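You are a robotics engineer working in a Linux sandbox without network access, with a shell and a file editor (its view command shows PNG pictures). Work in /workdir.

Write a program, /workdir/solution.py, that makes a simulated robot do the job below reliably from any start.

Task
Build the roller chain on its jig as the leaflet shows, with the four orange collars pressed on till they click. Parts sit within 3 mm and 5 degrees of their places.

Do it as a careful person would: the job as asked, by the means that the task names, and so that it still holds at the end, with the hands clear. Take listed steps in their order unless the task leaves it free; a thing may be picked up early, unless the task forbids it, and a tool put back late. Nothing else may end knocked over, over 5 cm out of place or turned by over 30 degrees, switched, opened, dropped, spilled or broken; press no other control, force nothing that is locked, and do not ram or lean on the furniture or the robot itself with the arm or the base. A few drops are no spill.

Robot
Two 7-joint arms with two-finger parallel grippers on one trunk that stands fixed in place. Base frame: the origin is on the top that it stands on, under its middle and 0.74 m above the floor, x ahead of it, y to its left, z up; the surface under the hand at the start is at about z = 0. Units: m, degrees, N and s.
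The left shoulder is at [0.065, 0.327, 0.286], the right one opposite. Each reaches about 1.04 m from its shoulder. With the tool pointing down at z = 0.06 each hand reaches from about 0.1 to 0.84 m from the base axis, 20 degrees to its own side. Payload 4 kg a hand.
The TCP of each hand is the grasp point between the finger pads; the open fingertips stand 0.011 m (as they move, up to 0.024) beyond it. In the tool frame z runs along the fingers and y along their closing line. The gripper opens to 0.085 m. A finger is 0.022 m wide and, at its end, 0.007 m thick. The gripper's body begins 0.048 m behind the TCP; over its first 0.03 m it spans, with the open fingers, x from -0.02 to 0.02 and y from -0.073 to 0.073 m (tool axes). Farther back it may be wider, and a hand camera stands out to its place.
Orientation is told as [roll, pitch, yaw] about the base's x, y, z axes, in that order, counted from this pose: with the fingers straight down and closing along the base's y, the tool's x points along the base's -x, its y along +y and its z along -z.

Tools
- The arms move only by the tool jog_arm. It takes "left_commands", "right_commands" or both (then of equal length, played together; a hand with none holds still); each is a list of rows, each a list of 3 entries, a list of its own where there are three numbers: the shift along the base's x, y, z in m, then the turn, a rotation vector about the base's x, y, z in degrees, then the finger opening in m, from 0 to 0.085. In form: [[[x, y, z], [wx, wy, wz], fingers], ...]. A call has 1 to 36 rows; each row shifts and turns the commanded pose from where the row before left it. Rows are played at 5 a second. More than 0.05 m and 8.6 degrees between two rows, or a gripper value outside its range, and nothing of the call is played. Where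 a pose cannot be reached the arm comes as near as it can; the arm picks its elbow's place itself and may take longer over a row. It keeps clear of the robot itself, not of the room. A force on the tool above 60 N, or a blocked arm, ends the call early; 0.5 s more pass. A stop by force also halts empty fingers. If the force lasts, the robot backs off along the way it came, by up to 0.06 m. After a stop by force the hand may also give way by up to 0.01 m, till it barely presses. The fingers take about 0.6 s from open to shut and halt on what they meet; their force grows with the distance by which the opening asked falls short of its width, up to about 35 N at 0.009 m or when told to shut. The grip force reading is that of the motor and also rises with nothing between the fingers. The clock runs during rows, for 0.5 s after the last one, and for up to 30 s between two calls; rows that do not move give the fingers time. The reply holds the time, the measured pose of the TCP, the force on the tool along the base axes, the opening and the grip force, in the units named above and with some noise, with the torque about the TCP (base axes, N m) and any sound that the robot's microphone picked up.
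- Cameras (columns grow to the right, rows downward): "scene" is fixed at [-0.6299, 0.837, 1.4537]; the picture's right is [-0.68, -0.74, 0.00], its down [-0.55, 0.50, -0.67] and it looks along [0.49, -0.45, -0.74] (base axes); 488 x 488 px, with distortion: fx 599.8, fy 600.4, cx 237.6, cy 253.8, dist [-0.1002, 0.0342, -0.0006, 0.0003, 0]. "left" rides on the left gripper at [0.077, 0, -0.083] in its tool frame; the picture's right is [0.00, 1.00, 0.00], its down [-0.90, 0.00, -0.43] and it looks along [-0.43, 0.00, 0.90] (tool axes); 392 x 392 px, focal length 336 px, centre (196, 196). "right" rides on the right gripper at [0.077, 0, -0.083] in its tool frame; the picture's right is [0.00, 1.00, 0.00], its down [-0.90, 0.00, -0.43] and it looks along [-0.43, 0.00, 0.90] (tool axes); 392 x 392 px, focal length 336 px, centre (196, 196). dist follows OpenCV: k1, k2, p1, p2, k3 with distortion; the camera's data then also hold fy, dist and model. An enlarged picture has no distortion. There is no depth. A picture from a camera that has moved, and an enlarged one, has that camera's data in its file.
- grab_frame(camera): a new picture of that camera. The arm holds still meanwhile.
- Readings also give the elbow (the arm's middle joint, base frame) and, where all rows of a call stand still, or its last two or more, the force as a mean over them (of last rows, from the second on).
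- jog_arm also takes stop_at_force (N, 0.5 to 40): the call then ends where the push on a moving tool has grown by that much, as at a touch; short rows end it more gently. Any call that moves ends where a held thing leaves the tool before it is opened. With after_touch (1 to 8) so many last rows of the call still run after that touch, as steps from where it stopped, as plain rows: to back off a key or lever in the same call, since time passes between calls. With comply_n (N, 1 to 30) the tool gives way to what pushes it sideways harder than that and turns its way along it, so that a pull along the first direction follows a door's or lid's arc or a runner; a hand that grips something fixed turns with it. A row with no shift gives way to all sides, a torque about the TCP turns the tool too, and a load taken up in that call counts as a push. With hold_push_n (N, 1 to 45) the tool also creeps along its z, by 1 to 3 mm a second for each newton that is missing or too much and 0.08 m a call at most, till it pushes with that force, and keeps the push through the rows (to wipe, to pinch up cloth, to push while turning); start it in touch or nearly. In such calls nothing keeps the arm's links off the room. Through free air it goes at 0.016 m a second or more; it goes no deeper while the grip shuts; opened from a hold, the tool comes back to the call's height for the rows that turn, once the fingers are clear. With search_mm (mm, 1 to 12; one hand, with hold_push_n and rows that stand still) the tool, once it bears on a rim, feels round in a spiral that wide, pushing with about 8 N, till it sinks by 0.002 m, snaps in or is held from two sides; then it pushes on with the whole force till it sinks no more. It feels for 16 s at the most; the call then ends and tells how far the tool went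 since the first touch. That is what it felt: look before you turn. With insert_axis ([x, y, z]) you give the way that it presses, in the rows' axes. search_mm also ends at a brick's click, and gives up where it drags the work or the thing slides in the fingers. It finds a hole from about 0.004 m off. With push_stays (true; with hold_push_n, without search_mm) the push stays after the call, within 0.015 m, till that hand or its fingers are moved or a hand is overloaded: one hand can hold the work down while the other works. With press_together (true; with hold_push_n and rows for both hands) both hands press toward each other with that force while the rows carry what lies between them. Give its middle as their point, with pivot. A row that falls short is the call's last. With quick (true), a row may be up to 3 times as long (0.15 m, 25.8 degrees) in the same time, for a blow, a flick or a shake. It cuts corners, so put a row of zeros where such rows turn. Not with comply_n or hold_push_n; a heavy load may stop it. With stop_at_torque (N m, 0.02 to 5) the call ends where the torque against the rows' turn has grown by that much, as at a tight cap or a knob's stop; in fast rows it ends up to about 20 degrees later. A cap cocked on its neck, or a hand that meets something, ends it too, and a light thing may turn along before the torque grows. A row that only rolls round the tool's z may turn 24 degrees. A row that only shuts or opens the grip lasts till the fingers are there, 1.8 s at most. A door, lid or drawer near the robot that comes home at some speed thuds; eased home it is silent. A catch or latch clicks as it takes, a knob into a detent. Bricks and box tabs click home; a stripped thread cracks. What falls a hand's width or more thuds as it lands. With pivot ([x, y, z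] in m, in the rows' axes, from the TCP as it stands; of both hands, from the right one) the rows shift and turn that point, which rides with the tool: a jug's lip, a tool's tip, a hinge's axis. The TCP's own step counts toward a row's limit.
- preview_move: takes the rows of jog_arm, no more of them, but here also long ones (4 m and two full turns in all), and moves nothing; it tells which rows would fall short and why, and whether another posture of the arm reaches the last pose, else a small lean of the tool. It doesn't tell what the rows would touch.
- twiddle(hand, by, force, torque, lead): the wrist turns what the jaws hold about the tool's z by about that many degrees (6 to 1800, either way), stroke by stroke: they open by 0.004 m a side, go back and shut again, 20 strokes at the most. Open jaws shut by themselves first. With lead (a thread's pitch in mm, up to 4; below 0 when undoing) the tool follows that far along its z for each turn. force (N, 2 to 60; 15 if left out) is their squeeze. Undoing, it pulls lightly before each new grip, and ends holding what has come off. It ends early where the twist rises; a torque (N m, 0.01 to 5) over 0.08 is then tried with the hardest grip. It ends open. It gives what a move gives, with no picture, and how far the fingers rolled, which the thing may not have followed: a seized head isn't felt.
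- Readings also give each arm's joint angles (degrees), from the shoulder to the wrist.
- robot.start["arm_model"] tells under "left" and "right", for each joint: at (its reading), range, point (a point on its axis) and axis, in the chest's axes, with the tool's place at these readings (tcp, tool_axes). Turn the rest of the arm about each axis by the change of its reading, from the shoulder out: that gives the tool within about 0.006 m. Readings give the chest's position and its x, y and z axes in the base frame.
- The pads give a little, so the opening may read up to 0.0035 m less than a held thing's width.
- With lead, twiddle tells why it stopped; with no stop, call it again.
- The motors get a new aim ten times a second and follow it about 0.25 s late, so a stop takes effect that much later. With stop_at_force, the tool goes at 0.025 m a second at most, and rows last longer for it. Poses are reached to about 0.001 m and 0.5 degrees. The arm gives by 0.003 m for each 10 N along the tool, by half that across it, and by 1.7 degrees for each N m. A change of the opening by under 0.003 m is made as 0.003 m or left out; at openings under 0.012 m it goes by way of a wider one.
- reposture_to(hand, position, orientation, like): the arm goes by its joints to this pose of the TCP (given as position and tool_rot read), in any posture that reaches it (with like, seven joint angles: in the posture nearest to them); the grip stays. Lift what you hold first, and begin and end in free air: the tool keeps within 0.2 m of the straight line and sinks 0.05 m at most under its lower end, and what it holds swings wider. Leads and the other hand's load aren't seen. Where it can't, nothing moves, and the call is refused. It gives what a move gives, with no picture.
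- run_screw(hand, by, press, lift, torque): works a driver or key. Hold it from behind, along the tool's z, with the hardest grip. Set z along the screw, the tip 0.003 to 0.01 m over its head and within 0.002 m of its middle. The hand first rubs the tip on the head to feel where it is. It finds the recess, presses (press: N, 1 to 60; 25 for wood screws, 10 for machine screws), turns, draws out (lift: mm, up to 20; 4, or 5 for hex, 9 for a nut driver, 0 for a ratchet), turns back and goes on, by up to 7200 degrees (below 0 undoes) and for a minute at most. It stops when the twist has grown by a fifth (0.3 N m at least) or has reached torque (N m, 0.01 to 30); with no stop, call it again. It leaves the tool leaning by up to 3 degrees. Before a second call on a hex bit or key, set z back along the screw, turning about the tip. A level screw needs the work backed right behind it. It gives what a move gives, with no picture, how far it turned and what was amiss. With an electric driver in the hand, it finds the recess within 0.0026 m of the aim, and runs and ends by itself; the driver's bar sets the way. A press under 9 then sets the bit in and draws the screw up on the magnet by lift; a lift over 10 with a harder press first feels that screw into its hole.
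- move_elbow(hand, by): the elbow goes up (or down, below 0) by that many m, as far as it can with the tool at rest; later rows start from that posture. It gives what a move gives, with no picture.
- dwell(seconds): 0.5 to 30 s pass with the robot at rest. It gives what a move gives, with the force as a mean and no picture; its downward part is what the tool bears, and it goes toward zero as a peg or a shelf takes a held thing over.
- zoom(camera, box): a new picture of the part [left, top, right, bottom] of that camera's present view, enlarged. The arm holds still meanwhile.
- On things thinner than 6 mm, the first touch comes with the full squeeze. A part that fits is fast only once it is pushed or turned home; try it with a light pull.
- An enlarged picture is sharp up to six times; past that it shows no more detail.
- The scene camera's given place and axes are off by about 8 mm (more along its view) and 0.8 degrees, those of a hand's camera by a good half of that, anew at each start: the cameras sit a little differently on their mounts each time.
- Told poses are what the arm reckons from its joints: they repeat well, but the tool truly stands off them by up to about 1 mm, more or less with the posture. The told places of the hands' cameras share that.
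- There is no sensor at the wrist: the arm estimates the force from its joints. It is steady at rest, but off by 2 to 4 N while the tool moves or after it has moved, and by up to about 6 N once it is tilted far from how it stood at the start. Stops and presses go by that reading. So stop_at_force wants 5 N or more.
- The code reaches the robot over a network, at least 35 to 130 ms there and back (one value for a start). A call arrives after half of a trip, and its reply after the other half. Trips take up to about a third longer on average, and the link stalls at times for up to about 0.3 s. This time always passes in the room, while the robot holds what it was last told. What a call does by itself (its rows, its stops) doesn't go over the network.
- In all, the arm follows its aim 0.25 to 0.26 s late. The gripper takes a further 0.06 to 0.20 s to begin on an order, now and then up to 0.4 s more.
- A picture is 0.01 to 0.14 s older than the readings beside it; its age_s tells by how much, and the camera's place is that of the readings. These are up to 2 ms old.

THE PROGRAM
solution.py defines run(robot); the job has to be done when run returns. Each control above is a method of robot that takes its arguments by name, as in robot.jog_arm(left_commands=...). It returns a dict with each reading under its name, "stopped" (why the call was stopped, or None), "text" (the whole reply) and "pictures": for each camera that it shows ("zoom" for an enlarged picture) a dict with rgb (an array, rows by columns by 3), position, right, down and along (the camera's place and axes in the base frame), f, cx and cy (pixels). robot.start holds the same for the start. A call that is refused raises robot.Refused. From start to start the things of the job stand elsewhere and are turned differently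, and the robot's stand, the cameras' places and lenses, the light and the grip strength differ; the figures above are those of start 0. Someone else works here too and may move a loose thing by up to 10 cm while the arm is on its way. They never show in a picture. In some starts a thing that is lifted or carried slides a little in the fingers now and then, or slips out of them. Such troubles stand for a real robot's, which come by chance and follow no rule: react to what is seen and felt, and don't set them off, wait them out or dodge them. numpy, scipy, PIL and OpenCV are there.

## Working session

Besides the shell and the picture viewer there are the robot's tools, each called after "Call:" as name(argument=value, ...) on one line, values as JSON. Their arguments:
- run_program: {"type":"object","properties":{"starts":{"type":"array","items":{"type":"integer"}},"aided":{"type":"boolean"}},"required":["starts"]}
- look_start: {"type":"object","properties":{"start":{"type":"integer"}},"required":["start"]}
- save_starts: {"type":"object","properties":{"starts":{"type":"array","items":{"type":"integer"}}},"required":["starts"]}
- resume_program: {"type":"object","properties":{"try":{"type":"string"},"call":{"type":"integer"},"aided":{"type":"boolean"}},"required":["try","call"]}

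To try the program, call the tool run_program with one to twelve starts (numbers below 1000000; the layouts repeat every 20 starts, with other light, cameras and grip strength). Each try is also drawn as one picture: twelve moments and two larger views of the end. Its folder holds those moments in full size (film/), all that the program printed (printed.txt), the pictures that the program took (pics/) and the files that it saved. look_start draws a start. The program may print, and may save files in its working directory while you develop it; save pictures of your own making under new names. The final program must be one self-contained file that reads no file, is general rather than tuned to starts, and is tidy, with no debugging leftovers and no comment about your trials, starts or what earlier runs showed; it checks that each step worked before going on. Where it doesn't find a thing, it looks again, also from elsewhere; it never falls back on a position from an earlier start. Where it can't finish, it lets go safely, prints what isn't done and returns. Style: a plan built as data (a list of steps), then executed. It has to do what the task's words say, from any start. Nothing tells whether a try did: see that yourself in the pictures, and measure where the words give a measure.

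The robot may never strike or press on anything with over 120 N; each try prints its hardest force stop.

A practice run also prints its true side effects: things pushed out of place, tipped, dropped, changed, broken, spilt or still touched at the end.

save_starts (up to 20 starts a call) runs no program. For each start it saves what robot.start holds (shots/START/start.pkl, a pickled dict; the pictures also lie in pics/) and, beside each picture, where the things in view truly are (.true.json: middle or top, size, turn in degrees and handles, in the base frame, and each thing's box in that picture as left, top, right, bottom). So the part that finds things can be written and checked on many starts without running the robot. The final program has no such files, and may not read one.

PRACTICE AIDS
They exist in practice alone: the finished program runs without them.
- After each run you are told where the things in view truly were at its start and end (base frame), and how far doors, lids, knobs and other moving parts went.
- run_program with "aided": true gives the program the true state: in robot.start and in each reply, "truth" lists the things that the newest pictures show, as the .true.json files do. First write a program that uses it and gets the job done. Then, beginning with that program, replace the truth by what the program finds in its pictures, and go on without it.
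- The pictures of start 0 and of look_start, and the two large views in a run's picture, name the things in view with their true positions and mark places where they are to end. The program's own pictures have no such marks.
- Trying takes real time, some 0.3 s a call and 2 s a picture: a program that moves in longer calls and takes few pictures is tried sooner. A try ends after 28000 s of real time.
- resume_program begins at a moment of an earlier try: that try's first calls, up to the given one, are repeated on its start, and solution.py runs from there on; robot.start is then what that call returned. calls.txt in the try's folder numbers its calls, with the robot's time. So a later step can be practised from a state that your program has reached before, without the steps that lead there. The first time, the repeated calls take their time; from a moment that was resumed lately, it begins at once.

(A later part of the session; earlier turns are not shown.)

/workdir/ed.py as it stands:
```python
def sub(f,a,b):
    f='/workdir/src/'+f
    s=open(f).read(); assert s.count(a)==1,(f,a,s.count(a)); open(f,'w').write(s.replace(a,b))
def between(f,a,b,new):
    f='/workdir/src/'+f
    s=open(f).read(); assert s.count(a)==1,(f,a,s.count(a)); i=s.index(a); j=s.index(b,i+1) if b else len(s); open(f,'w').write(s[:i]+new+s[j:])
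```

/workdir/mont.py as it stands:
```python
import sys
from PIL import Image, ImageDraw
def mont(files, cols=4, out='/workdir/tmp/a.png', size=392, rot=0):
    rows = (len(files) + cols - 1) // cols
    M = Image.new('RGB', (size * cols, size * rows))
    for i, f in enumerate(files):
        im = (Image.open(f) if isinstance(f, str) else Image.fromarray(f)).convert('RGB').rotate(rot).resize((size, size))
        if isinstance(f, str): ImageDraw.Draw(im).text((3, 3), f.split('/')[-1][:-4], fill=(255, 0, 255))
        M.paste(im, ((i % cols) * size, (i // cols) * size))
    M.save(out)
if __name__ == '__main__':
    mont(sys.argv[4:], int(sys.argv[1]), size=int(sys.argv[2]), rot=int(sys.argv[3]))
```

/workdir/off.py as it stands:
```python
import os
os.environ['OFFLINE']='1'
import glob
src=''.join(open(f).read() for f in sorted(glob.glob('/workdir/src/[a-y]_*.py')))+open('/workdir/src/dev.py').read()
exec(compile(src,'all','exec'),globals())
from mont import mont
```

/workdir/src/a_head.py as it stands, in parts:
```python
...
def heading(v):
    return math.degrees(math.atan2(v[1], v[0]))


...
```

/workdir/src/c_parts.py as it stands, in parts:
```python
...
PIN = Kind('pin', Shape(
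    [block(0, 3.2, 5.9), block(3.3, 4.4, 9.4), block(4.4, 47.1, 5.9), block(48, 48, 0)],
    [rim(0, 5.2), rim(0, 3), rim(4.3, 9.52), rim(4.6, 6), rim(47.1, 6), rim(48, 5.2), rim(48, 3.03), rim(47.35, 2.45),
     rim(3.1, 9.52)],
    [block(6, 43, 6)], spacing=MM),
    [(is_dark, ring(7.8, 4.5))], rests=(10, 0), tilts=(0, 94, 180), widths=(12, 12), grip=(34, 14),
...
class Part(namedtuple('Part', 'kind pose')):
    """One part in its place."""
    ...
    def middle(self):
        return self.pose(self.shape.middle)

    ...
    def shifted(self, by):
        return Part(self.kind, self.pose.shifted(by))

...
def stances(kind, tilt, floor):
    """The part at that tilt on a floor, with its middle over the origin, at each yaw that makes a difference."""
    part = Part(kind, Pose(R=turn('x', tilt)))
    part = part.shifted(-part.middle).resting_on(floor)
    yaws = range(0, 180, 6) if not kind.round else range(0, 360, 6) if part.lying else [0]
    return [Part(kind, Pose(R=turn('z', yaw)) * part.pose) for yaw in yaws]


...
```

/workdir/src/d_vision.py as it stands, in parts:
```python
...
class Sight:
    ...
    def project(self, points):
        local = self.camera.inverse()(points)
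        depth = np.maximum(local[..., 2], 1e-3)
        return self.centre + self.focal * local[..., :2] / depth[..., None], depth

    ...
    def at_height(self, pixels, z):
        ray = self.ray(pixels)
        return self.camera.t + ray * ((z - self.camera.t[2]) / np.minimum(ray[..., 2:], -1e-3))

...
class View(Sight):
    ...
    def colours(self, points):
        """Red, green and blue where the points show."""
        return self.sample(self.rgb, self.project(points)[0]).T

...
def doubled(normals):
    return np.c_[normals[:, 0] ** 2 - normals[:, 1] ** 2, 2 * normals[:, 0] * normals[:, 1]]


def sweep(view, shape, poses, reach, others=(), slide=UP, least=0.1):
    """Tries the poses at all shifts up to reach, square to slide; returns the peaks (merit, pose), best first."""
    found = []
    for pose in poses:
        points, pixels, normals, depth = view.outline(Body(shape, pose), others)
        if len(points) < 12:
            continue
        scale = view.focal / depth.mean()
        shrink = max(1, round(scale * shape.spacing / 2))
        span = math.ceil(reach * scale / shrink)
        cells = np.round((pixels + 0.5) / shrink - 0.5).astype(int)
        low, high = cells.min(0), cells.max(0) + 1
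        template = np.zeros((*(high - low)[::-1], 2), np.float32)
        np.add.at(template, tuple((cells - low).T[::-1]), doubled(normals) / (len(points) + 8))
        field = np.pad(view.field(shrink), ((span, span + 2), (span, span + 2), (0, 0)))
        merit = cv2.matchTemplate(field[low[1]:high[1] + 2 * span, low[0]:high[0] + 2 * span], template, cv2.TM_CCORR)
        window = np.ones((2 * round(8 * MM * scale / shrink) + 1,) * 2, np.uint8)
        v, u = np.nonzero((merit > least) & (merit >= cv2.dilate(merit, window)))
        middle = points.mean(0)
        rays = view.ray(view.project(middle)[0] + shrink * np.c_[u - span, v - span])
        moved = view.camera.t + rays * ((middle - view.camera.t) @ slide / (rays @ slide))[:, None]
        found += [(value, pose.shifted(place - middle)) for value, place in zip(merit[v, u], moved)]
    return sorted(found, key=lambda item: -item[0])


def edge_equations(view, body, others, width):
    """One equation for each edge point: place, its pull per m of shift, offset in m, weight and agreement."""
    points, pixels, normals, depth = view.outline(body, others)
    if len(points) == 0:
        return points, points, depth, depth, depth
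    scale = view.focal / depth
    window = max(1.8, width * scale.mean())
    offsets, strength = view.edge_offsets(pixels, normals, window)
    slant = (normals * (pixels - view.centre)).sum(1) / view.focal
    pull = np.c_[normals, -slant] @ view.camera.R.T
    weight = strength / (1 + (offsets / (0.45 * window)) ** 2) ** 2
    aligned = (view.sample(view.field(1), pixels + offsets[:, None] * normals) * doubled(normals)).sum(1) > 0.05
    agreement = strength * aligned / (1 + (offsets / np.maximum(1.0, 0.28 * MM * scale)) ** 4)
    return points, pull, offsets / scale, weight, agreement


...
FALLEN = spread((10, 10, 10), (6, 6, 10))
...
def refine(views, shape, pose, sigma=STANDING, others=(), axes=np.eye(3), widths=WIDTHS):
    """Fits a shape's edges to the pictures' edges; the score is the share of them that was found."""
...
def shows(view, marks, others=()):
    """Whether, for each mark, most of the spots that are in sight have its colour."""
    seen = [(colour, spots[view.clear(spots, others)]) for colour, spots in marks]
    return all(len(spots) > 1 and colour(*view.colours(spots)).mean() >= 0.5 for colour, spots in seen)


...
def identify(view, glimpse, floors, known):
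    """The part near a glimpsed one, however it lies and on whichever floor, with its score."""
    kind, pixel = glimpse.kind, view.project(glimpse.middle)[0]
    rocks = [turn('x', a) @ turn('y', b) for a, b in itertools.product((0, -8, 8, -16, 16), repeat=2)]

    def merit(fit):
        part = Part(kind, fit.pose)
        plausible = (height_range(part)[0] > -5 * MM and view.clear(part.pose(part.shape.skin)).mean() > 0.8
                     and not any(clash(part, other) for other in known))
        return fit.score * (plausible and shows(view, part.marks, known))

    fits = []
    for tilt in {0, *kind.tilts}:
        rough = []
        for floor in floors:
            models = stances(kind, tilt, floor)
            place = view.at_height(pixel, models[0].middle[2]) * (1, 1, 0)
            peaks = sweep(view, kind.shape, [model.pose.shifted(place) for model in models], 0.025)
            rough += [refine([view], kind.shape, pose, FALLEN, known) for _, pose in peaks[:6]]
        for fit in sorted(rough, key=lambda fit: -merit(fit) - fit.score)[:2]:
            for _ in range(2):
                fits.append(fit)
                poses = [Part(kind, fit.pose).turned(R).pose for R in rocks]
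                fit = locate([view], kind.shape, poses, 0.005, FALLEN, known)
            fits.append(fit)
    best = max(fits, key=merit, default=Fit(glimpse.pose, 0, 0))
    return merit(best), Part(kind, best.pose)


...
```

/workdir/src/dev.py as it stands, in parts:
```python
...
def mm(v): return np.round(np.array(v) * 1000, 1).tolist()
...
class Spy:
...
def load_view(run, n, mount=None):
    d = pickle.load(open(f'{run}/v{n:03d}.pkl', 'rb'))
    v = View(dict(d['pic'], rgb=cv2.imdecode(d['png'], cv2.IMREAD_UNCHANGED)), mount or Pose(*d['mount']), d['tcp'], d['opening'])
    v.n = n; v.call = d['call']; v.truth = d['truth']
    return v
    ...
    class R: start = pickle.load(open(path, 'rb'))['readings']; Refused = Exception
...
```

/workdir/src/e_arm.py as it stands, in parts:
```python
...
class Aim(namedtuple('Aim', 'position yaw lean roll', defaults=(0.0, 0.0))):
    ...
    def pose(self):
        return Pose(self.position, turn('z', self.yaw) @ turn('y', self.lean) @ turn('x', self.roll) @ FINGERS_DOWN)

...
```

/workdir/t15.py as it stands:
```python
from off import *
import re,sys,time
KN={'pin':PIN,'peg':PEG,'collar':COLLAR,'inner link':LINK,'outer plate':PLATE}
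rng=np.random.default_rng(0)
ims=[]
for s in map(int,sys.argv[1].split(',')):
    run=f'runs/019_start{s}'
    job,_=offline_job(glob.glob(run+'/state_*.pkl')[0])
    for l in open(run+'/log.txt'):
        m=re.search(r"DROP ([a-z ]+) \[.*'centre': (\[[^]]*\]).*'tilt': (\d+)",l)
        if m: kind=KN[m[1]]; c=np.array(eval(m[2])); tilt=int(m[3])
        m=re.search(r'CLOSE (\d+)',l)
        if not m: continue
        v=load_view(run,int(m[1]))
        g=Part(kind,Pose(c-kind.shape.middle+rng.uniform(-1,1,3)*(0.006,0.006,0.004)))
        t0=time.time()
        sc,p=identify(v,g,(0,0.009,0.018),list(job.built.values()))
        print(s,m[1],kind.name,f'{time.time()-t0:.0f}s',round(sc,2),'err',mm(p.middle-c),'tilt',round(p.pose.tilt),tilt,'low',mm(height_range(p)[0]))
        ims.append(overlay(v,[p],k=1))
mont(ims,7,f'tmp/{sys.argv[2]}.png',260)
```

View /workdir/tmp/b.png

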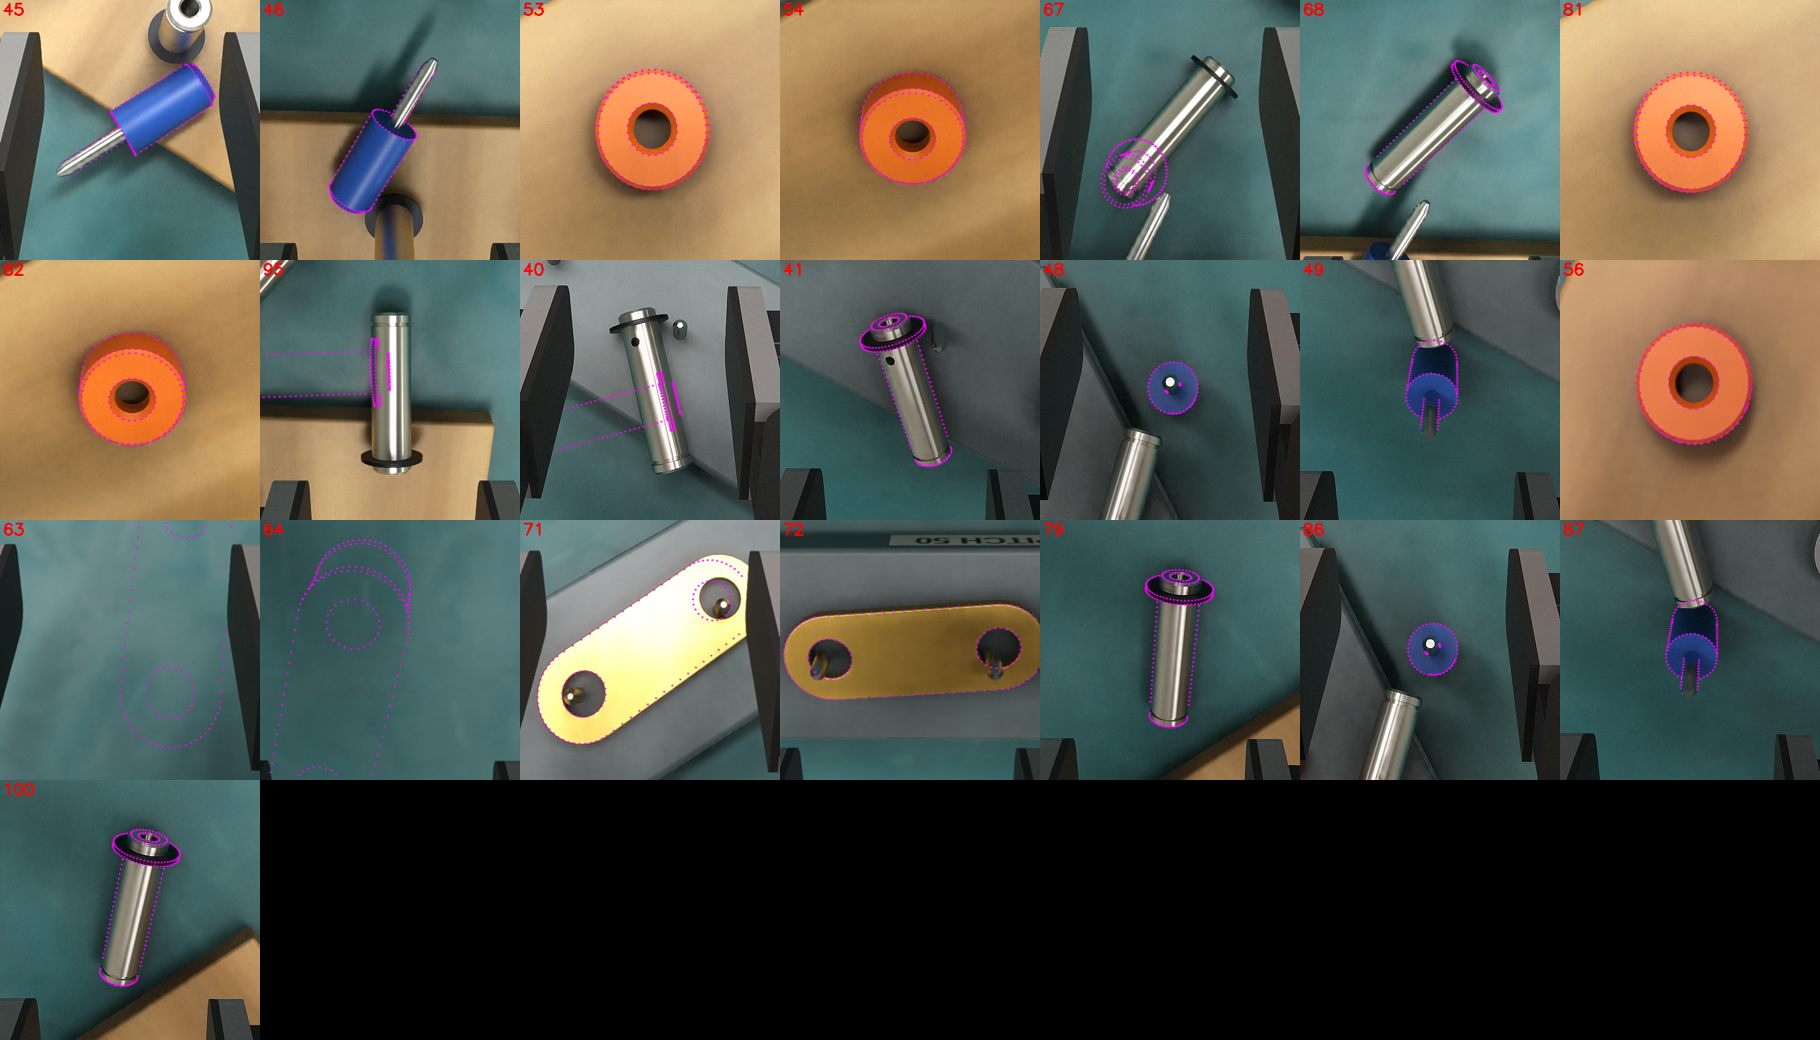

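```bash
cd /workdir; python3 - <<'E'
from ed import *
sub('d_vision.py','''def sweep(view,''','''def balance(normals):
    """Weights, 1 on average, with which the edges of each direction count about the same in all."""
    weights = 1 / (0.1 + ((normals @ (normals.T @ normals / len(normals))) * normals).sum(1))
    return weights / weights.mean()


def sweep(view,''')
sub('d_vision.py',"doubled(normals) / (len(points) + 8))","doubled(normals) * balance(normals)[:, None] / (len(points) + 8))")
sub('d_vision.py',"    agreement = strength * aligned / (1","    agreement = balance(normals) * strength * aligned / (1")
sub('d_vision.py',"peaks[:6]]","peaks[:8]]")
E
(python3 t15.py 22,24 a > tmp/o1.txt &  python3 t15.py 25,27 b > tmp/o2.txt; wait); cat tmp/o1.txt tmp/o2.txt | grep -E "pin|link|collar"
```

```text
22 40 pin 6s 0.57 err [-1.0, 2.2, -4.7] tilt 93 90 low 11.1
22 53 inner link 4s 0.89 err [-0.2, 0.7, -0.0] tilt 16 164 low -0.4
22 54 inner link 5s 0.82 err [0.4, 0.9, -1.0] tilt 16 164 low -1.3
22 69 pin 5s 0.62 err [-0.1, 0.6, -2.6] tilt 94 94 low 15.9
22 89 inner link 4s 0.41 err [1.0, 2.7, -3.1] tilt 90 74 low 1.0
22 90 inner link 4s 0.72 err [-2.1, -0.7, 1.8] tilt 107 74 low 1.8
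24 40 pin 5s 0.61 err [0.8, 0.5, -0.0] tilt 94 94 low 0.2
24 41 pin 5s 0.58 err [0.9, 1.3, -1.5] tilt 94 94 low -1.3
24 56 collar 4s 0.89 err [-0.4, 0.6, 0.1] tilt 180 180 low 10.6
24 71 pin 5s 0.64 err [-0.9, 1.3, -10.1] tilt 94 94 low 7.9
24 72 pin 5s 0.64 err [0.2, 0.0, -1.5] tilt 94 94 low 16.9
24 87 collar 4s 0.76 err [0.2, -0.1, 1.9] tilt 93 90 low 2.1
24 88 collar 4s 0.82 err [-0.6, -0.3, 1.4] tilt 90 90 low 1.8
24 95 inner link 4s 0.65 err [0.8, 0.0, 2.1] tilt 88 90 low 19.4
24 96 inner link 4s 0.64 err [-0.2, 0.4, 0.7] tilt 90 90 low 18.6
24 103 pin 5s 0.7 err [1.2, 1.0, -2.4] tilt 97 94 low 15.2
24 110 collar 4s 0.82 err [0.3, 0.2, 2.8] tilt 91 90 low 3.2
24 111 collar 4s 0.8 err [-0.5, 0.6, 1.9] tilt 90 90 low 2.3
25 53 collar 4s 0.94 err [-0.5, -0.2, -0.8] tilt 4 0 low 8.9
25 54 collar 4s 0.85 err [0.0, 0.0, -0.5] tilt 0 0 low 10.0
25 67 pin 6s 0.69 err [0.3, 0.0, -0.2] tilt 97 94 low -0.9
25 68 pin 5s 0.74 err [-0.1, 0.7, -1.8] tilt 94 94 low -1.6
25 81 collar 4s 0.94 err [-0.2, -0.3, -0.6] tilt 3 0 low 9.4
25 82 collar 4s 0.86 err [0.0, -0.2, -0.6] tilt 0 0 low 9.9
25 95 pin 5s 0.27 err [-0.5, -15.8, 27.7] tilt 179 107 low 17.4
27 40 pin 5s 0.7 err [-0.2, 0.1, 1.5] tilt 100 94 low 16.8
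27 41 pin 5s 0.67 err [0.3, 0.5, -0.7] tilt 94 94 low 16.7
27 56 collar 3s 0.94 err [-0.9, 1.2, 0.6] tilt 0 0 low 11.1
27 63 inner link 3s 0.0 err [5.7, 17.6, 1.0] tilt 0 0 low 0.5
27 64 inner link 1s 0 err [4.7, -3.3, 1.0] tilt 0 0 low 0.5
27 79 pin 5s 0.68 err [-0.2, 0.4, -1.0] tilt 94 94 low -0.8
27 100 pin 5s 0.68 err [-0.0, -0.2, -0.8] tilt 94 94 low -0.6
```

```bash
cd /workdir; cat > t16.py <<'E'
from off import *
v=load_view('runs/019_start25',95); c=np.array([0.247, 0.542, 0.013])
for tilt in (94,107):
  for floor in (0,0.009):
    models=stances(PIN,tilt,floor)
    place=v.at_height(v.project(c)[0],models[0].middle[2])*(1,1,0)
    peaks=sweep(v,PIN.shape,[m.pose.shifted(place) for m in models],0.025)
    print(tilt,floor)
    for k,(m,p) in enumerate(peaks[:40]):
        f=refine([v],PIN.shape,p,FALLEN); q=Part(PIN,f.pose)
        if k<4 or np.linalg.norm(q.middle-c)<0.008: print('  ',k,round(m,2),round(f.score,2),mm(q.middle-c),round(q.pose.tilt),round(heading(q.pose.R[:,2])),shows(v,q.marks))
E
python3 t16.py
```

```text
94 0
   0 0.51 0.44 [26.6, 3.7, 9.6] 91 33 True
   1 0.47 0.41 [-20.7, -10.6, 5.5] 91 -155 False
   2 0.45 0.45 [21.4, 12.4, 4.2] 94 29 False
   3 0.45 0.42 [-20.0, -12.3, 7.9] 94 -149 False
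   6 0.35 0.36 [0.5, -0.4, -7.1] 94 -60 False
   25 0.25 0.28 [1.6, 1.0, -5.9] 95 -66 False
   31 0.24 0.23 [1.7, -1.3, -4.9] 91 -55 False
94 0.009
   0 0.52 0.56 [24.6, 7.0, 16.4] 90 32 False
   1 0.51 0.29 [-22.4, -8.3, 0.0] 95 -157 False
   2 0.48 0.23 [23.5, 7.3, 2.8] 93 40 False
   3 0.45 0.45 [23.2, 9.4, 10.9] 93 30 False
   7 0.39 0.52 [-0.0, 0.2, 0.9] 98 -59 False
   11 0.33 0.29 [2.6, -1.1, 2.4] 95 -65 False
   12 0.32 0.27 [0.6, -3.2, 3.6] 94 -54 False
   20 0.26 0.36 [1.2, -1.9, 0.3] 92 120 False
   24 0.25 0.25 [-2.7, -4.7, 3.0] 95 -47 False
107 0
   0 0.6 0.79 [-0.4, 0.8, -1.8] 108 -59 False
   1 0.45 0.57 [0.3, 1.2, -1.5] 109 -57 False
   2 0.4 0.3 [19.4, 11.4, 4.1] 105 35 False
   3 0.4 0.29 [17.0, 16.4, 4.7] 106 31 False
   7 0.38 0.4 [0.1, 1.3, -2.0] 108 -65 False
   23 0.31 0.31 [1.1, 1.9, -2.2] 108 -72 False
   29 0.29 0.29 [-2.1, 0.0, -2.1] 109 -49 True
107 0.009
   0 0.45 0.37 [2.2, -3.8, 6.3] 109 -60 False
   1 0.4 0.33 [21.3, 8.5, 10.3] 106 36 False
   2 0.39 0.25 [23.8, 4.3, 7.2] 107 30 False
   3 0.38 0.25 [24.2, 1.7, 10.5] 109 25 False
   9 0.35 0.36 [2.0, -1.0, 6.6] 107 -65 False
   28 0.28 0.29 [3.0, -0.7, 7.1] 108 -72 False
   39 0.25 0.26 [-1.4, -3.1, 6.6] 108 -48 False
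```

```bash
cd /workdir; cat >> t16.py <<'E'
models=stances(PIN,107,0); place=v.at_height(v.project(c)[0],models[0].middle[2])*(1,1,0)
q=Part(PIN,refine([v],PIN.shape,sweep(v,PIN.shape,[m.pose.shifted(place) for m in models],0.025)[0][1],FALLEN).pose)
for col,sp in q.marks: print(v.colours(sp).round().T.tolist(), col(*v.colours(sp)))
E
python3 t16.py | tail -3
```

```text
   39 0.25 0.26 [-1.4, -3.1, 6.6] 108 -48 False
[[254.0, 254.0, 253.0], [253.0, 253.0, 252.0], [253.0, 252.0, 251.0], [253.0, 253.0, 251.0], [253.0, 253.0, 251.0], [253.0, 253.0, 250.0]] [ True  True  True  True  True  True]
[[37.0, 29.0, 17.0], [32.0, 25.0, 16.0], [23.0, 21.0, 18.0], [29.0, 29.0, 28.0], [57.0, 59.0, 61.0], [36.0, 36.0, 38.0], [35.0, 36.0, 35.0], [35.0, 31.0, 24.0], [39.0, 31.0, 18.0], [44.0, 34.0, 21.0], [114.0, 93.0, 60.0], [148.0, 146.0, 132.0], [244.0, 243.0, 241.0], [118.0, 114.0, 97.0], [116.0, 88.0, 53.0], [41.0, 31.0, 19.0]] [False  True  True  True  True  True  True  True False False False False False False False False]
```

```bash
cd /workdir && ls && wc -l src/*.py && cat mk.sh && cat ed.py && cat off.py && cat body.py
```

```text
__pycache__
body.py
body_drop.py
devlib.py
ed.py
k2.py
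kin.py
layouts.json
mk.sh
mont.py
off.py
pics
plates_near.py
runs
shots
solution.py
src
src_bak_1
start0
t1.py
t10.py
t11.py
t12.py
t13.py
t14.py
t15.py
t16.py
t2.py
t3.py
t4.py
t5.py
t6.py
t7.py
t8.py
t9.py
tmp
   91 src/a_head.py
  155 src/b_shapes.py
  170 src/c_parts.py
  367 src/d_vision.py
   80 src/dev.py
  195 src/e_arm.py
  170 src/f_job.py
   27 src/g_plan.py
  261 src/h_work.py
 1516 total
#!/bin/sh
cd /workdir && cat src/[a-y]_*.py src/dev.py ${1:-body.py} > solution.py && python3 -m py_compile solution.py && echo built
def sub(f,a,b):
    f='/workdir/src/'+f
    s=open(f).read(); assert s.count(a)==1,(f,a,s.count(a)); open(f,'w').write(s.replace(a,b))
def between(f,a,b,new):
    f='/workdir/src/'+f
    s=open(f).read(); assert s.count(a)==1,(f,a,s.count(a)); i=s.index(a); j=s.index(b,i+1) if b else len(s); open(f,'w').write(s[:i]+new+s[j:])
import os
os.environ['OFFLINE']='1'
import glob
src=''.join(open(f).read() for f in sorted(glob.glob('/workdir/src/[a-y]_*.py')))+open('/workdir/src/dev.py').read()
exec(compile(src,'all','exec'),globals())
from mont import mont
def run(robot):
    import resource
    robot = Spy(robot)
    job = Job(robot)
    try:
        job.prepare()
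        for index, step in enumerate(PLAN):
            save_state(job, index)
            job.carry_out(step)
        job.travel(PARKS[job.arm.side])
        log('DONE')
    except Trouble as t:
        log('TROUBLE', t); print('TROUBLE', t)
    log('rss', resource.getrusage(resource.RUSAGE_SELF).ru_maxrss // 1024, 'cpu', time.process_time())
```

```bash
cd /workdir && cat src/a_head.py src/b_shapes.py src/c_parts.py
```

```text
"""Builds the roller chain on its jig: pins, lower plates, inner links, upper plates, collars, pegs.

Parts are found and measured by fitting outline models to the hand cameras' pictures. Every part is
measured before the grip, again in the fingers, and once more in its seat before the next step begins.
Lengths are in m and angles in degrees; the tables of shapes are in mm.
"""
import functools
import itertools
import math
from collections import namedtuple

import cv2
import numpy as np
from scipy.spatial.transform import Rotation

MM = 0.001
UP = np.array([0.0, 0.0, 1.0])


class Trouble(Exception):
    """A move or a check that failed; the step that met it may try again."""


# ---------------------------------------------------------------- geometry

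def turn(axis, degrees):
    """Rotation matrix about the axis 'x', 'y' or 'z'."""
    c, s = math.cos(math.radians(degrees)), math.sin(math.radians(degrees))
    return np.array({'x': [[1, 0, 0], [0, c, -s], [0, s, c]],
                     'y': [[c, 0, s], [0, 1, 0], [-s, 0, c]],
                     'z': [[c, -s, 0], [s, c, 0], [0, 0, 1]]}[axis], float)


def unit(v):
    return v / np.maximum(np.linalg.norm(v, axis=-1, keepdims=True), 1e-12)


def heading(v):
    return math.degrees(math.atan2(v[1], v[0]))


def level(yaw):
    """The horizontal unit vector with that heading."""
    return turn('z', yaw)[:, 0]


def wrap(angle, period=360.0):
    return (angle + period / 2) % period - period / 2


def apart(a, b):
    """Horizontal distance."""
    return math.hypot(a[0] - b[0], a[1] - b[1])


class Pose:
    """A rigid placement: rotation matrix R and origin t."""

    def __init__(self, t=(0, 0, 0), R=None):
        self.t = np.array(t, float)
        self.R = np.eye(3) if R is None else np.array(R, float)

    def __mul__(self, other):
        return Pose(self.t + self.R @ other.t, self.R @ other.R)

    def __call__(self, points):
        return np.asarray(points) @ self.R.T + self.t

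    def inverse(self):
        return Pose(-self.R.T @ self.t, self.R.T)

    def shifted(self, by):
        return Pose(self.t + by, self.R)

    def nudged(self, twist, axes):
        """Shifted by twist[:3] and turned about its origin by twist[3:] (radians), both in the given axes."""
        return Pose(self.t + axes @ twist[:3], Rotation.from_rotvec(axes @ twist[3:]).as_matrix() @ self.R)

    @property
    def yaw(self):
        return heading(self.R[:, 0])

    @property
    def tilt(self):
        return math.degrees(math.acos(np.clip(self.R[2, 2], -1, 1)))


def difference(start, goal):
    """The shift and the rotation vector that lead from one pose to another."""
    return goal.t - start.t, Rotation.from_matrix(goal.R @ start.R.T).as_rotvec(degrees=True)


# ---------------------------------------------------------------- shapes

def block(z0, z1, r, hx=0.0, hy=0.0, x=0.0, y=0.0):
    """An upright prism on a rectangle of half sizes hx, hy grown by r: a cylinder, a link plate or a box."""
    return np.array([x, y, hx, hy, r, z0, z1]) * MM


def rim(z, r, hx=0.0, hy=0.0, x=0.0):
    """A level edge with the outline of a block."""
    return block(z, z, r, hx, hy, x)


def rim_points(shape, spacing):
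    """Points and tangents along a rim."""
    x, y, hx, hy, r, z, _ = shape
    points, tangents = [], []
    corners = np.array([[hx, hy], [-hx, hy], [-hx, -hy], [hx, -hy]])
    for k in range(4):
        n = max(3, round(r * math.pi / 2 / spacing)) if r else 0
        a = (k + (np.arange(n) + 0.5) / max(n, 1)) * math.pi / 2
        points.append(corners[k] + r * np.c_[np.cos(a), np.sin(a)])
        tangents.append(np.c_[-np.sin(a), np.cos(a)])
        side = corners[(k + 1) % 4] - corners[k]
        n = round(np.linalg.norm(side) / spacing / 2)
        share = (np.arange(n)[:, None] + 0.5) / max(n, 1)
        points.append(corners[k] + r * level(90 * (k + 1))[:2] + share * side)
        tangents.append(np.tile(unit(side), (n, 1)))
    points, tangents = np.vstack(points) + (x, y), np.vstack(tangents)
    return np.c_[points, np.full(len(points), z)], np.c_[tangents, np.zeros(len(points))]


def flank_points(shape, eye, spacing):
    """Points and tangents along the two upright lines where a block's side turns away from the eye."""
    x, y, hx, hy, r, z0, z1 = shape
    corners = np.array([[hx, hy], [-hx, hy], [-hx, -hy], [hx, -hy]]) + (x, y) - eye[:2]
    reach = np.linalg.norm(corners, axis=1)
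    n = int((z1 - z0) / spacing / 1.5)
    if n < 2 or reach.min() < r + 2 * MM:
        return np.zeros((0, 3)), np.zeros((0, 3))
    middle = math.atan2(y - eye[1], x - eye[0])
    bearing = wrap(np.arctan2(corners[:, 1], corners[:, 0]) - middle, 2 * math.pi)
    points = []
    for sign in (1, -1):
        graze = bearing + sign * np.arcsin(r / reach)
        k = np.argmax(sign * graze)
        foot = eye[:2] + math.sqrt(reach[k] ** 2 - r * r) * level(math.degrees(middle + graze[k]))[:2]
        points.append(np.c_[np.tile(foot, (n, 1)), z0 + (np.arange(n) + 0.5) / n * (z1 - z0)])
    return np.vstack(points), np.tile(UP, (2 * n, 1))


def outside(flat, shape):
    """Signed level distance of points from a block's outline."""
    x, y, hx, hy, r = shape[:5]
    beyond = np.abs(flat - (x, y)) - (hx, hy)
    return np.linalg.norm(beyond.clip(0), axis=-1) + beyond.max(-1).clip(None, 0) - r


class Shape:
    """Solid blocks, and the rims and flanks that show as edges in a picture."""

    def __init__(self, blocks, rims=(), flanks=(), spacing=1.2 * MM):
        self.blocks, self.rims, self.flanks, self.spacing = list(blocks), list(rims), list(flanks), spacing
        sampled = [rim_points(shape, spacing) for shape in rims] or [(np.zeros((0, 3)),) * 2]
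        self.points, self.tangents = (np.vstack(part) for part in zip(*sampled))
        extents = np.array([[b[0] + s * (b[2] + b[4]), b[1] + s * (b[3] + b[4]), b[5 if s < 0 else 6]]
                            for b in self.blocks for s in (-1, 1)])
        self.corners = np.array(list(itertools.product(*zip(extents.min(0), extents.max(0)))))
        self.middle, self.size = self.corners.mean(0), np.ptp(self.corners, axis=0)

    @classmethod
    def of(cls, members):
        """One shape made of several, each given with its place."""
        return cls(*([item + (x, y, 0, 0, 0, z, z) for shape, (x, y, z) in members for item in getattr(shape, name)]
                     for name in ('blocks', 'rims', 'flanks')), spacing=0.8 * MM)

    def edges(self, eye):
        parts = [(self.points, self.tangents)] + [flank_points(b, eye, self.spacing) for b in self.flanks]
        return tuple(np.vstack(part) for part in zip(*parts))

    def hides(self, points, eye, grow):
        """Which points lie behind the blocks, grown by so much, as seen from the eye."""
        hidden = np.zeros(len(points), bool)
        rays = eye - points
        rays[np.abs(rays) < 1e-9] = 1e-9
        for shape in self.blocks:
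            x, y, hx, hy, r, z0, z1 = shape
            low = np.array([x - hx - r, y - hy - r, z0]) - grow
            high = np.array([x + hx + r, y + hy + r, z1]) + grow
            a, b = (low - points) / rays, (high - points) / rays
            enter, leave = np.minimum(a, b).max(1).clip(0), np.maximum(a, b).min(1).clip(None, 1)
            k = np.flatnonzero((enter < leave) & ~hidden)
            if len(k):
                steps = enter[k, None] + (leave - enter)[k, None] * np.linspace(0.02, 0.98, 9)
                hidden[k] = outside(points[k, None, :2] + steps[..., None] * rays[k, None, :2], shape).min(1) < grow
        return hidden

    def distances(self, points):
        """How far the points are from the blocks; below zero for those inside."""
        heights = points[:, 2]
        return np.min([np.maximum(outside(points[:, :2], b), np.maximum(b[5] - heights, heights - b[6]))
                       for b in self.blocks], axis=0)

    def skin(self):
        """Points on the sides of the blocks, closer together on the thin ones."""
        points = []
        for shape in self.blocks:
            spacing = np.clip(min(shape[2:4]) + shape[4], 4 * MM, 12 * MM)
            ring = rim_points(shape, spacing / 2)[0]
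            for z in np.linspace(shape[5], shape[6], 2 + int((shape[6] - shape[5]) / spacing)):
                points.append(np.c_[ring[:, :2], np.full(len(ring), z)])
        return np.vstack(points)


Body = namedtuple('Body', 'shape pose')


def clearance(body, others):
    """Least distance between a body and the others."""
    points = body.pose(body.shape.skin)
    return min((other.shape.distances(other.pose.inverse()(points)).min() for other in others), default=math.inf)


def height_range(body):
    heights = body.pose(body.shape.skin)[:, 2]
    return heights.min(), heights.max()


def fingertip(opening):
    """How far the fingertips stand beyond the TCP."""
    return 0.024 - 0.057 + math.sqrt(0.057 ** 2 - (opening / 2 - 0.006) ** 2)


@functools.lru_cache(maxsize=None)
def hand_shape(opening_mm, whole):
    """The fingers in the tool frame; if whole, with the gripper's body, the camera and the wrist."""
    half, tip = opening_mm / 2, fingertip(opening_mm * MM) / MM
    blocks = [part for s in (1, -1) for part in (
        block(tip - 40, tip, 0.5, 10.5, 3.4, y=s * (half + 3.9)),
        block(tip - 46, tip - 6, 0.5, 8.5, 3, y=s * (half + 10.5)),
        block(-80, tip - 40, 2, 15, 16, y=s * (half + 18)))]
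    if whole:
        blocks += [block(-100, -46, 4, 15, min(73, half + 52)), block(-350, -97, 46),
                   block(-125, -80, 3, 11, 17, x=-42), block(-120, -82, 3, 27, 19, x=68),
                   block(-220, -128, 10, 12, 36, x=58)]
    return Shape(blocks)


def fingers(tool, opening):
    return Body(hand_shape(round(opening / MM), False), tool)


def hand(tool, opening):
    return Body(hand_shape(round(opening / MM), True), tool)


# ---------------------------------------------------------------- the things of the job

def is_dark(r, g, b):
    return (np.maximum(np.maximum(r, g), b) < 105) & (g < 1.25 * r + 12) & (r < 1.3 * b + 12)


def is_orange(r, g, b):
    return (r > 1.33 * g) & (r > 1.6 * b) & (r > 55)


def is_blue(r, g, b):
    return (b > 1.3 * g) & (b > 1.5 * r) & (b > 50)


def is_brass(r, g, b):
    golden, glaring = (g > 0.68 * r) & (g > 1.8 * b), (g > 0.86 * r) & ((g > 1.3 * b) | (g > 205))
    return (r > 0.85 * g) & (g > 55) & (golden | glaring)


def is_steel(r, g, b):
    return (r > 0.68 * np.maximum(g, b)) & (b > 0.75 * r) & (g > 50)


def is_paper(r, g, b):
    return (r > 0.78 * np.maximum(g, b)) & (b > 0.72 * r) & (g > 125)


def is_wood(r, g, b):
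    return (r > 1.1 * g) & (g > 1.1 * b)


def is_table(r, g, b):
    return (r < 0.72 * g) & (g > 35)


def ring(radius, z, count=8):
    return np.array([radius * level(360 * k / count) + z * UP for k in range(count)]) * MM


def row(z):
    return np.array([[x, y, z] for x in (-12, 0, 12) for y in (-7, 7)]) * MM


def stalk(z0, z1):
    return np.linspace(z0 * UP, z1 * UP, 6) * MM


class Kind:
    """A kind of part, with its origin in the middle of its foot and its own x along its length.

    marks: colour tests, each with the spots that pass it; lying_marks, if other, when the part is on its side.
    rests: heights of the foot where it is laid out. tilts: about its x, at which it can rest on the table.
    widths: across its x and y, and its z if it can be gripped that way.
    grip: the height of the grip point on the part, and how far the fingertips go beyond that point.
    """

    def __init__(self, name, shape, marks, rests, tilts=(0,), widths=(0, 0), grip=(0, 0), lying_marks=None):
        self.name, self.shape, self.tilts = name, shape, tilts
        self.marks, self.lying_marks = marks, lying_marks or marks
        self.rests, self.widths = np.array(rests) * MM, np.array(widths) * MM
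        self.grip_point, self.grip_depth = grip[0] * MM * UP, grip[1] * MM
        self.round = widths[0] == widths[1]
        self.height = shape.size[2]


PIN = Kind('pin', Shape(
    [block(0, 3.2, 5.9), block(3.3, 4.4, 9.4), block(4.4, 47.1, 5.9), block(48, 48, 0)],
    [rim(0, 5.2), rim(0, 3), rim(4.3, 9.52), rim(4.6, 6), rim(47.1, 6), rim(48, 5.2), rim(48, 3.03), rim(47.35, 2.45),
     rim(3.1, 9.52)],
    [block(6, 43, 6)], spacing=MM),
    [(is_dark, ring(7.8, 4.5))], rests=(10, 0), tilts=(0, 94, 180), widths=(12, 12), grip=(34, 14),
    lying_marks=[(is_steel, stalk(10, 40)), (is_dark, ring(8.4, 3.7, 16))])
PLATE = Kind('outer plate', Shape(
    [block(0, 4, 13.5, 25)],
    [rim(4, 13.7, 25), rim(4, 6.5, x=25), rim(4, 6.5, x=-25)], spacing=1.6 * MM),
    [(is_brass, row(4))], rests=(20, 10, 0), widths=(77.5, 28), grip=(2, 5))
LINK = Kind('inner link', Shape(
    [block(0, 4.3, 13.8, 25), block(27.3, 30.9, 13.8, 25), block(4, 28, 13, x=25), block(4, 28, 13, x=-25)],
    [rim(30.9, 13.9, 25), rim(30.85, 6.6, x=25), rim(30.85, 6.6, x=-25), rim(0.5, 13.85, 25), rim(27.3, 13.82, 25),
     rim(4.3, 13.7, x=25), rim(4.3, 13.7, x=-25)],
    [block(5, 26.5, 13.5, x=25), block(5, 26.5, 13.5, x=-25)], spacing=1.6 * MM),
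    [(is_dark, row(30))], rests=(0, 10), tilts=(0, 90), widths=(78, 28, 31), grip=(15, 13))
COLLAR = Kind('collar', Shape(
    [block(0, 8.3, 9.9), block(8.3, 9, 9.3)],
    [rim(9, 9.42), rim(8.34, 10), rim(0.5, 10), rim(9, 4.37), rim(0, 6.95), rim(0, 9.5)],
    [block(0.5, 8.3, 10)]),
    [(is_orange, ring(7, 6))], rests=(10, 0), tilts=(0, 90, 180), widths=(20, 20), grip=(4.5, 3.3))
PEG = Kind('peg', Shape(
    [block(0, 23, 2.2), block(23, 50.9, 7.4), block(50.9, 53, 5.9)],
    [rim(53, 6), rim(50.9, 7.5), rim(22.9, 7.5)],
    [block(24, 50, 7.5), block(2, 22, 2.2)]),
    [(is_blue, ring(4.5, 44))], rests=(13,), tilts=(90, 180), widths=(15, 15), grip=(41, 13))
POST = Kind('post', Shape(
    [block(0, 8.8, 11.9), block(8.8, 15.5, 5.6), block(15.5, 21, 3.7)],
    [rim(8.85, 12.05), rim(21, 3.74), rim(8.85, 5.7)],
    [block(9, 15.5, 5.68), block(0.5, 8.5, 12)]), [(is_steel, ring(9, 8.8))], rests=(18,))
SPIKE = Kind('spike', Shape(
    [block(0, 13, 2.2), block(13, 17.2, 0.7)],
    [rim(17.2, 0.77), rim(0.2, 2.3)], [block(0.5, 13, 2.27)], spacing=0.5 * MM),
    [(is_steel, ring(1, 8))], rests=(18,))
PARTS = (PIN, PLATE, LINK, COLLAR, PEG)

TRAY_TOP = 10 * MM
JIG_TOP = 18 * MM
JIG_BAR = Shape([block(0, 18, 0, 160, 32)])
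FIXTURES = {'post A': (POST, -125), 'spike 1': (SPIKE, -75), 'spike 2': (SPIKE, -25),
            'spike 3': (SPIKE, 25), 'spike 4': (SPIKE, 75), 'post B': (POST, 125)}
JIG_PEGS = Shape.of([(kind.shape, (along * MM, 0, JIG_TOP)) for kind, along in FIXTURES.values()])

STAND_WIDTH, STAND_SLANT = 0.42, 55
STAND_FACE = Shape([block(-12, 0, 0, 150, 212, x=150)])
STAND_BACK = Shape([block(0, 245, 0, 15, 212, x=185), block(0, 10, 0, 100, 212, x=100)])


class Part(namedtuple('Part', 'kind pose')):
    """One part in its place."""

    @property
    def shape(self):
        return self.kind.shape

    @property
    def middle(self):
        return self.pose(self.shape.middle)

    @property
    def lying(self):
        return 45 < self.pose.tilt < 135

    @property
    def marks(self):
        marks = self.kind.lying_marks if self.lying else self.kind.marks
        return [(colour, self.pose(spots)) for colour, spots in marks]

    def shifted(self, by):
        return Part(self.kind, self.pose.shifted(by))

    def resting_on(self, z):
        return self.shifted((z - height_range(self)[0]) * UP)

    def turned(self, R):
        """Turned about its middle."""
        return Part(self.kind, Pose(self.middle, R) * Pose(-self.middle) * self.pose)

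    def reversed(self):
        """In the same place, with head and foot changed over."""
        return Part(self.kind, self.pose * Pose(self.kind.height * UP, turn('x', 180)))


def stances(kind, tilt, floor):
    """The part at that tilt on a floor, with its middle over the origin, at each yaw that makes a difference."""
    part = Part(kind, Pose(R=turn('x', tilt)))
    part = part.shifted(-part.middle).resting_on(floor)
    yaws = range(0, 180, 6) if not kind.round else range(0, 360, 6) if part.lying else [0]
    return [Part(kind, Pose(R=turn('z', yaw)) * part.pose) for yaw in yaws]


def overlap(part, other):
    """Whether two parts cover the same ground, so that only one of them can be real."""
    hulls = [cv2.convexHull((p.pose(p.shape.skin)[:, :2] / MM).astype(np.float32)) for p in (part, other)]
    return cv2.intersectConvexConvex(*hulls)[0] > 0.15 * min(map(cv2.contourArea, hulls))


def clash(part, other):
    """Whether a part that seems to show is only another view of a known one, or would reach into it."""
    if part.kind is other.kind and apart(part.middle, other.middle) < 0.008:
        return abs(part.middle[2] - other.middle[2]) < 0.02
    return (other.shape.distances((other.pose.inverse() * part.pose)(part.shape.skin)) < -1.5 * MM).mean() > 0.08
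```

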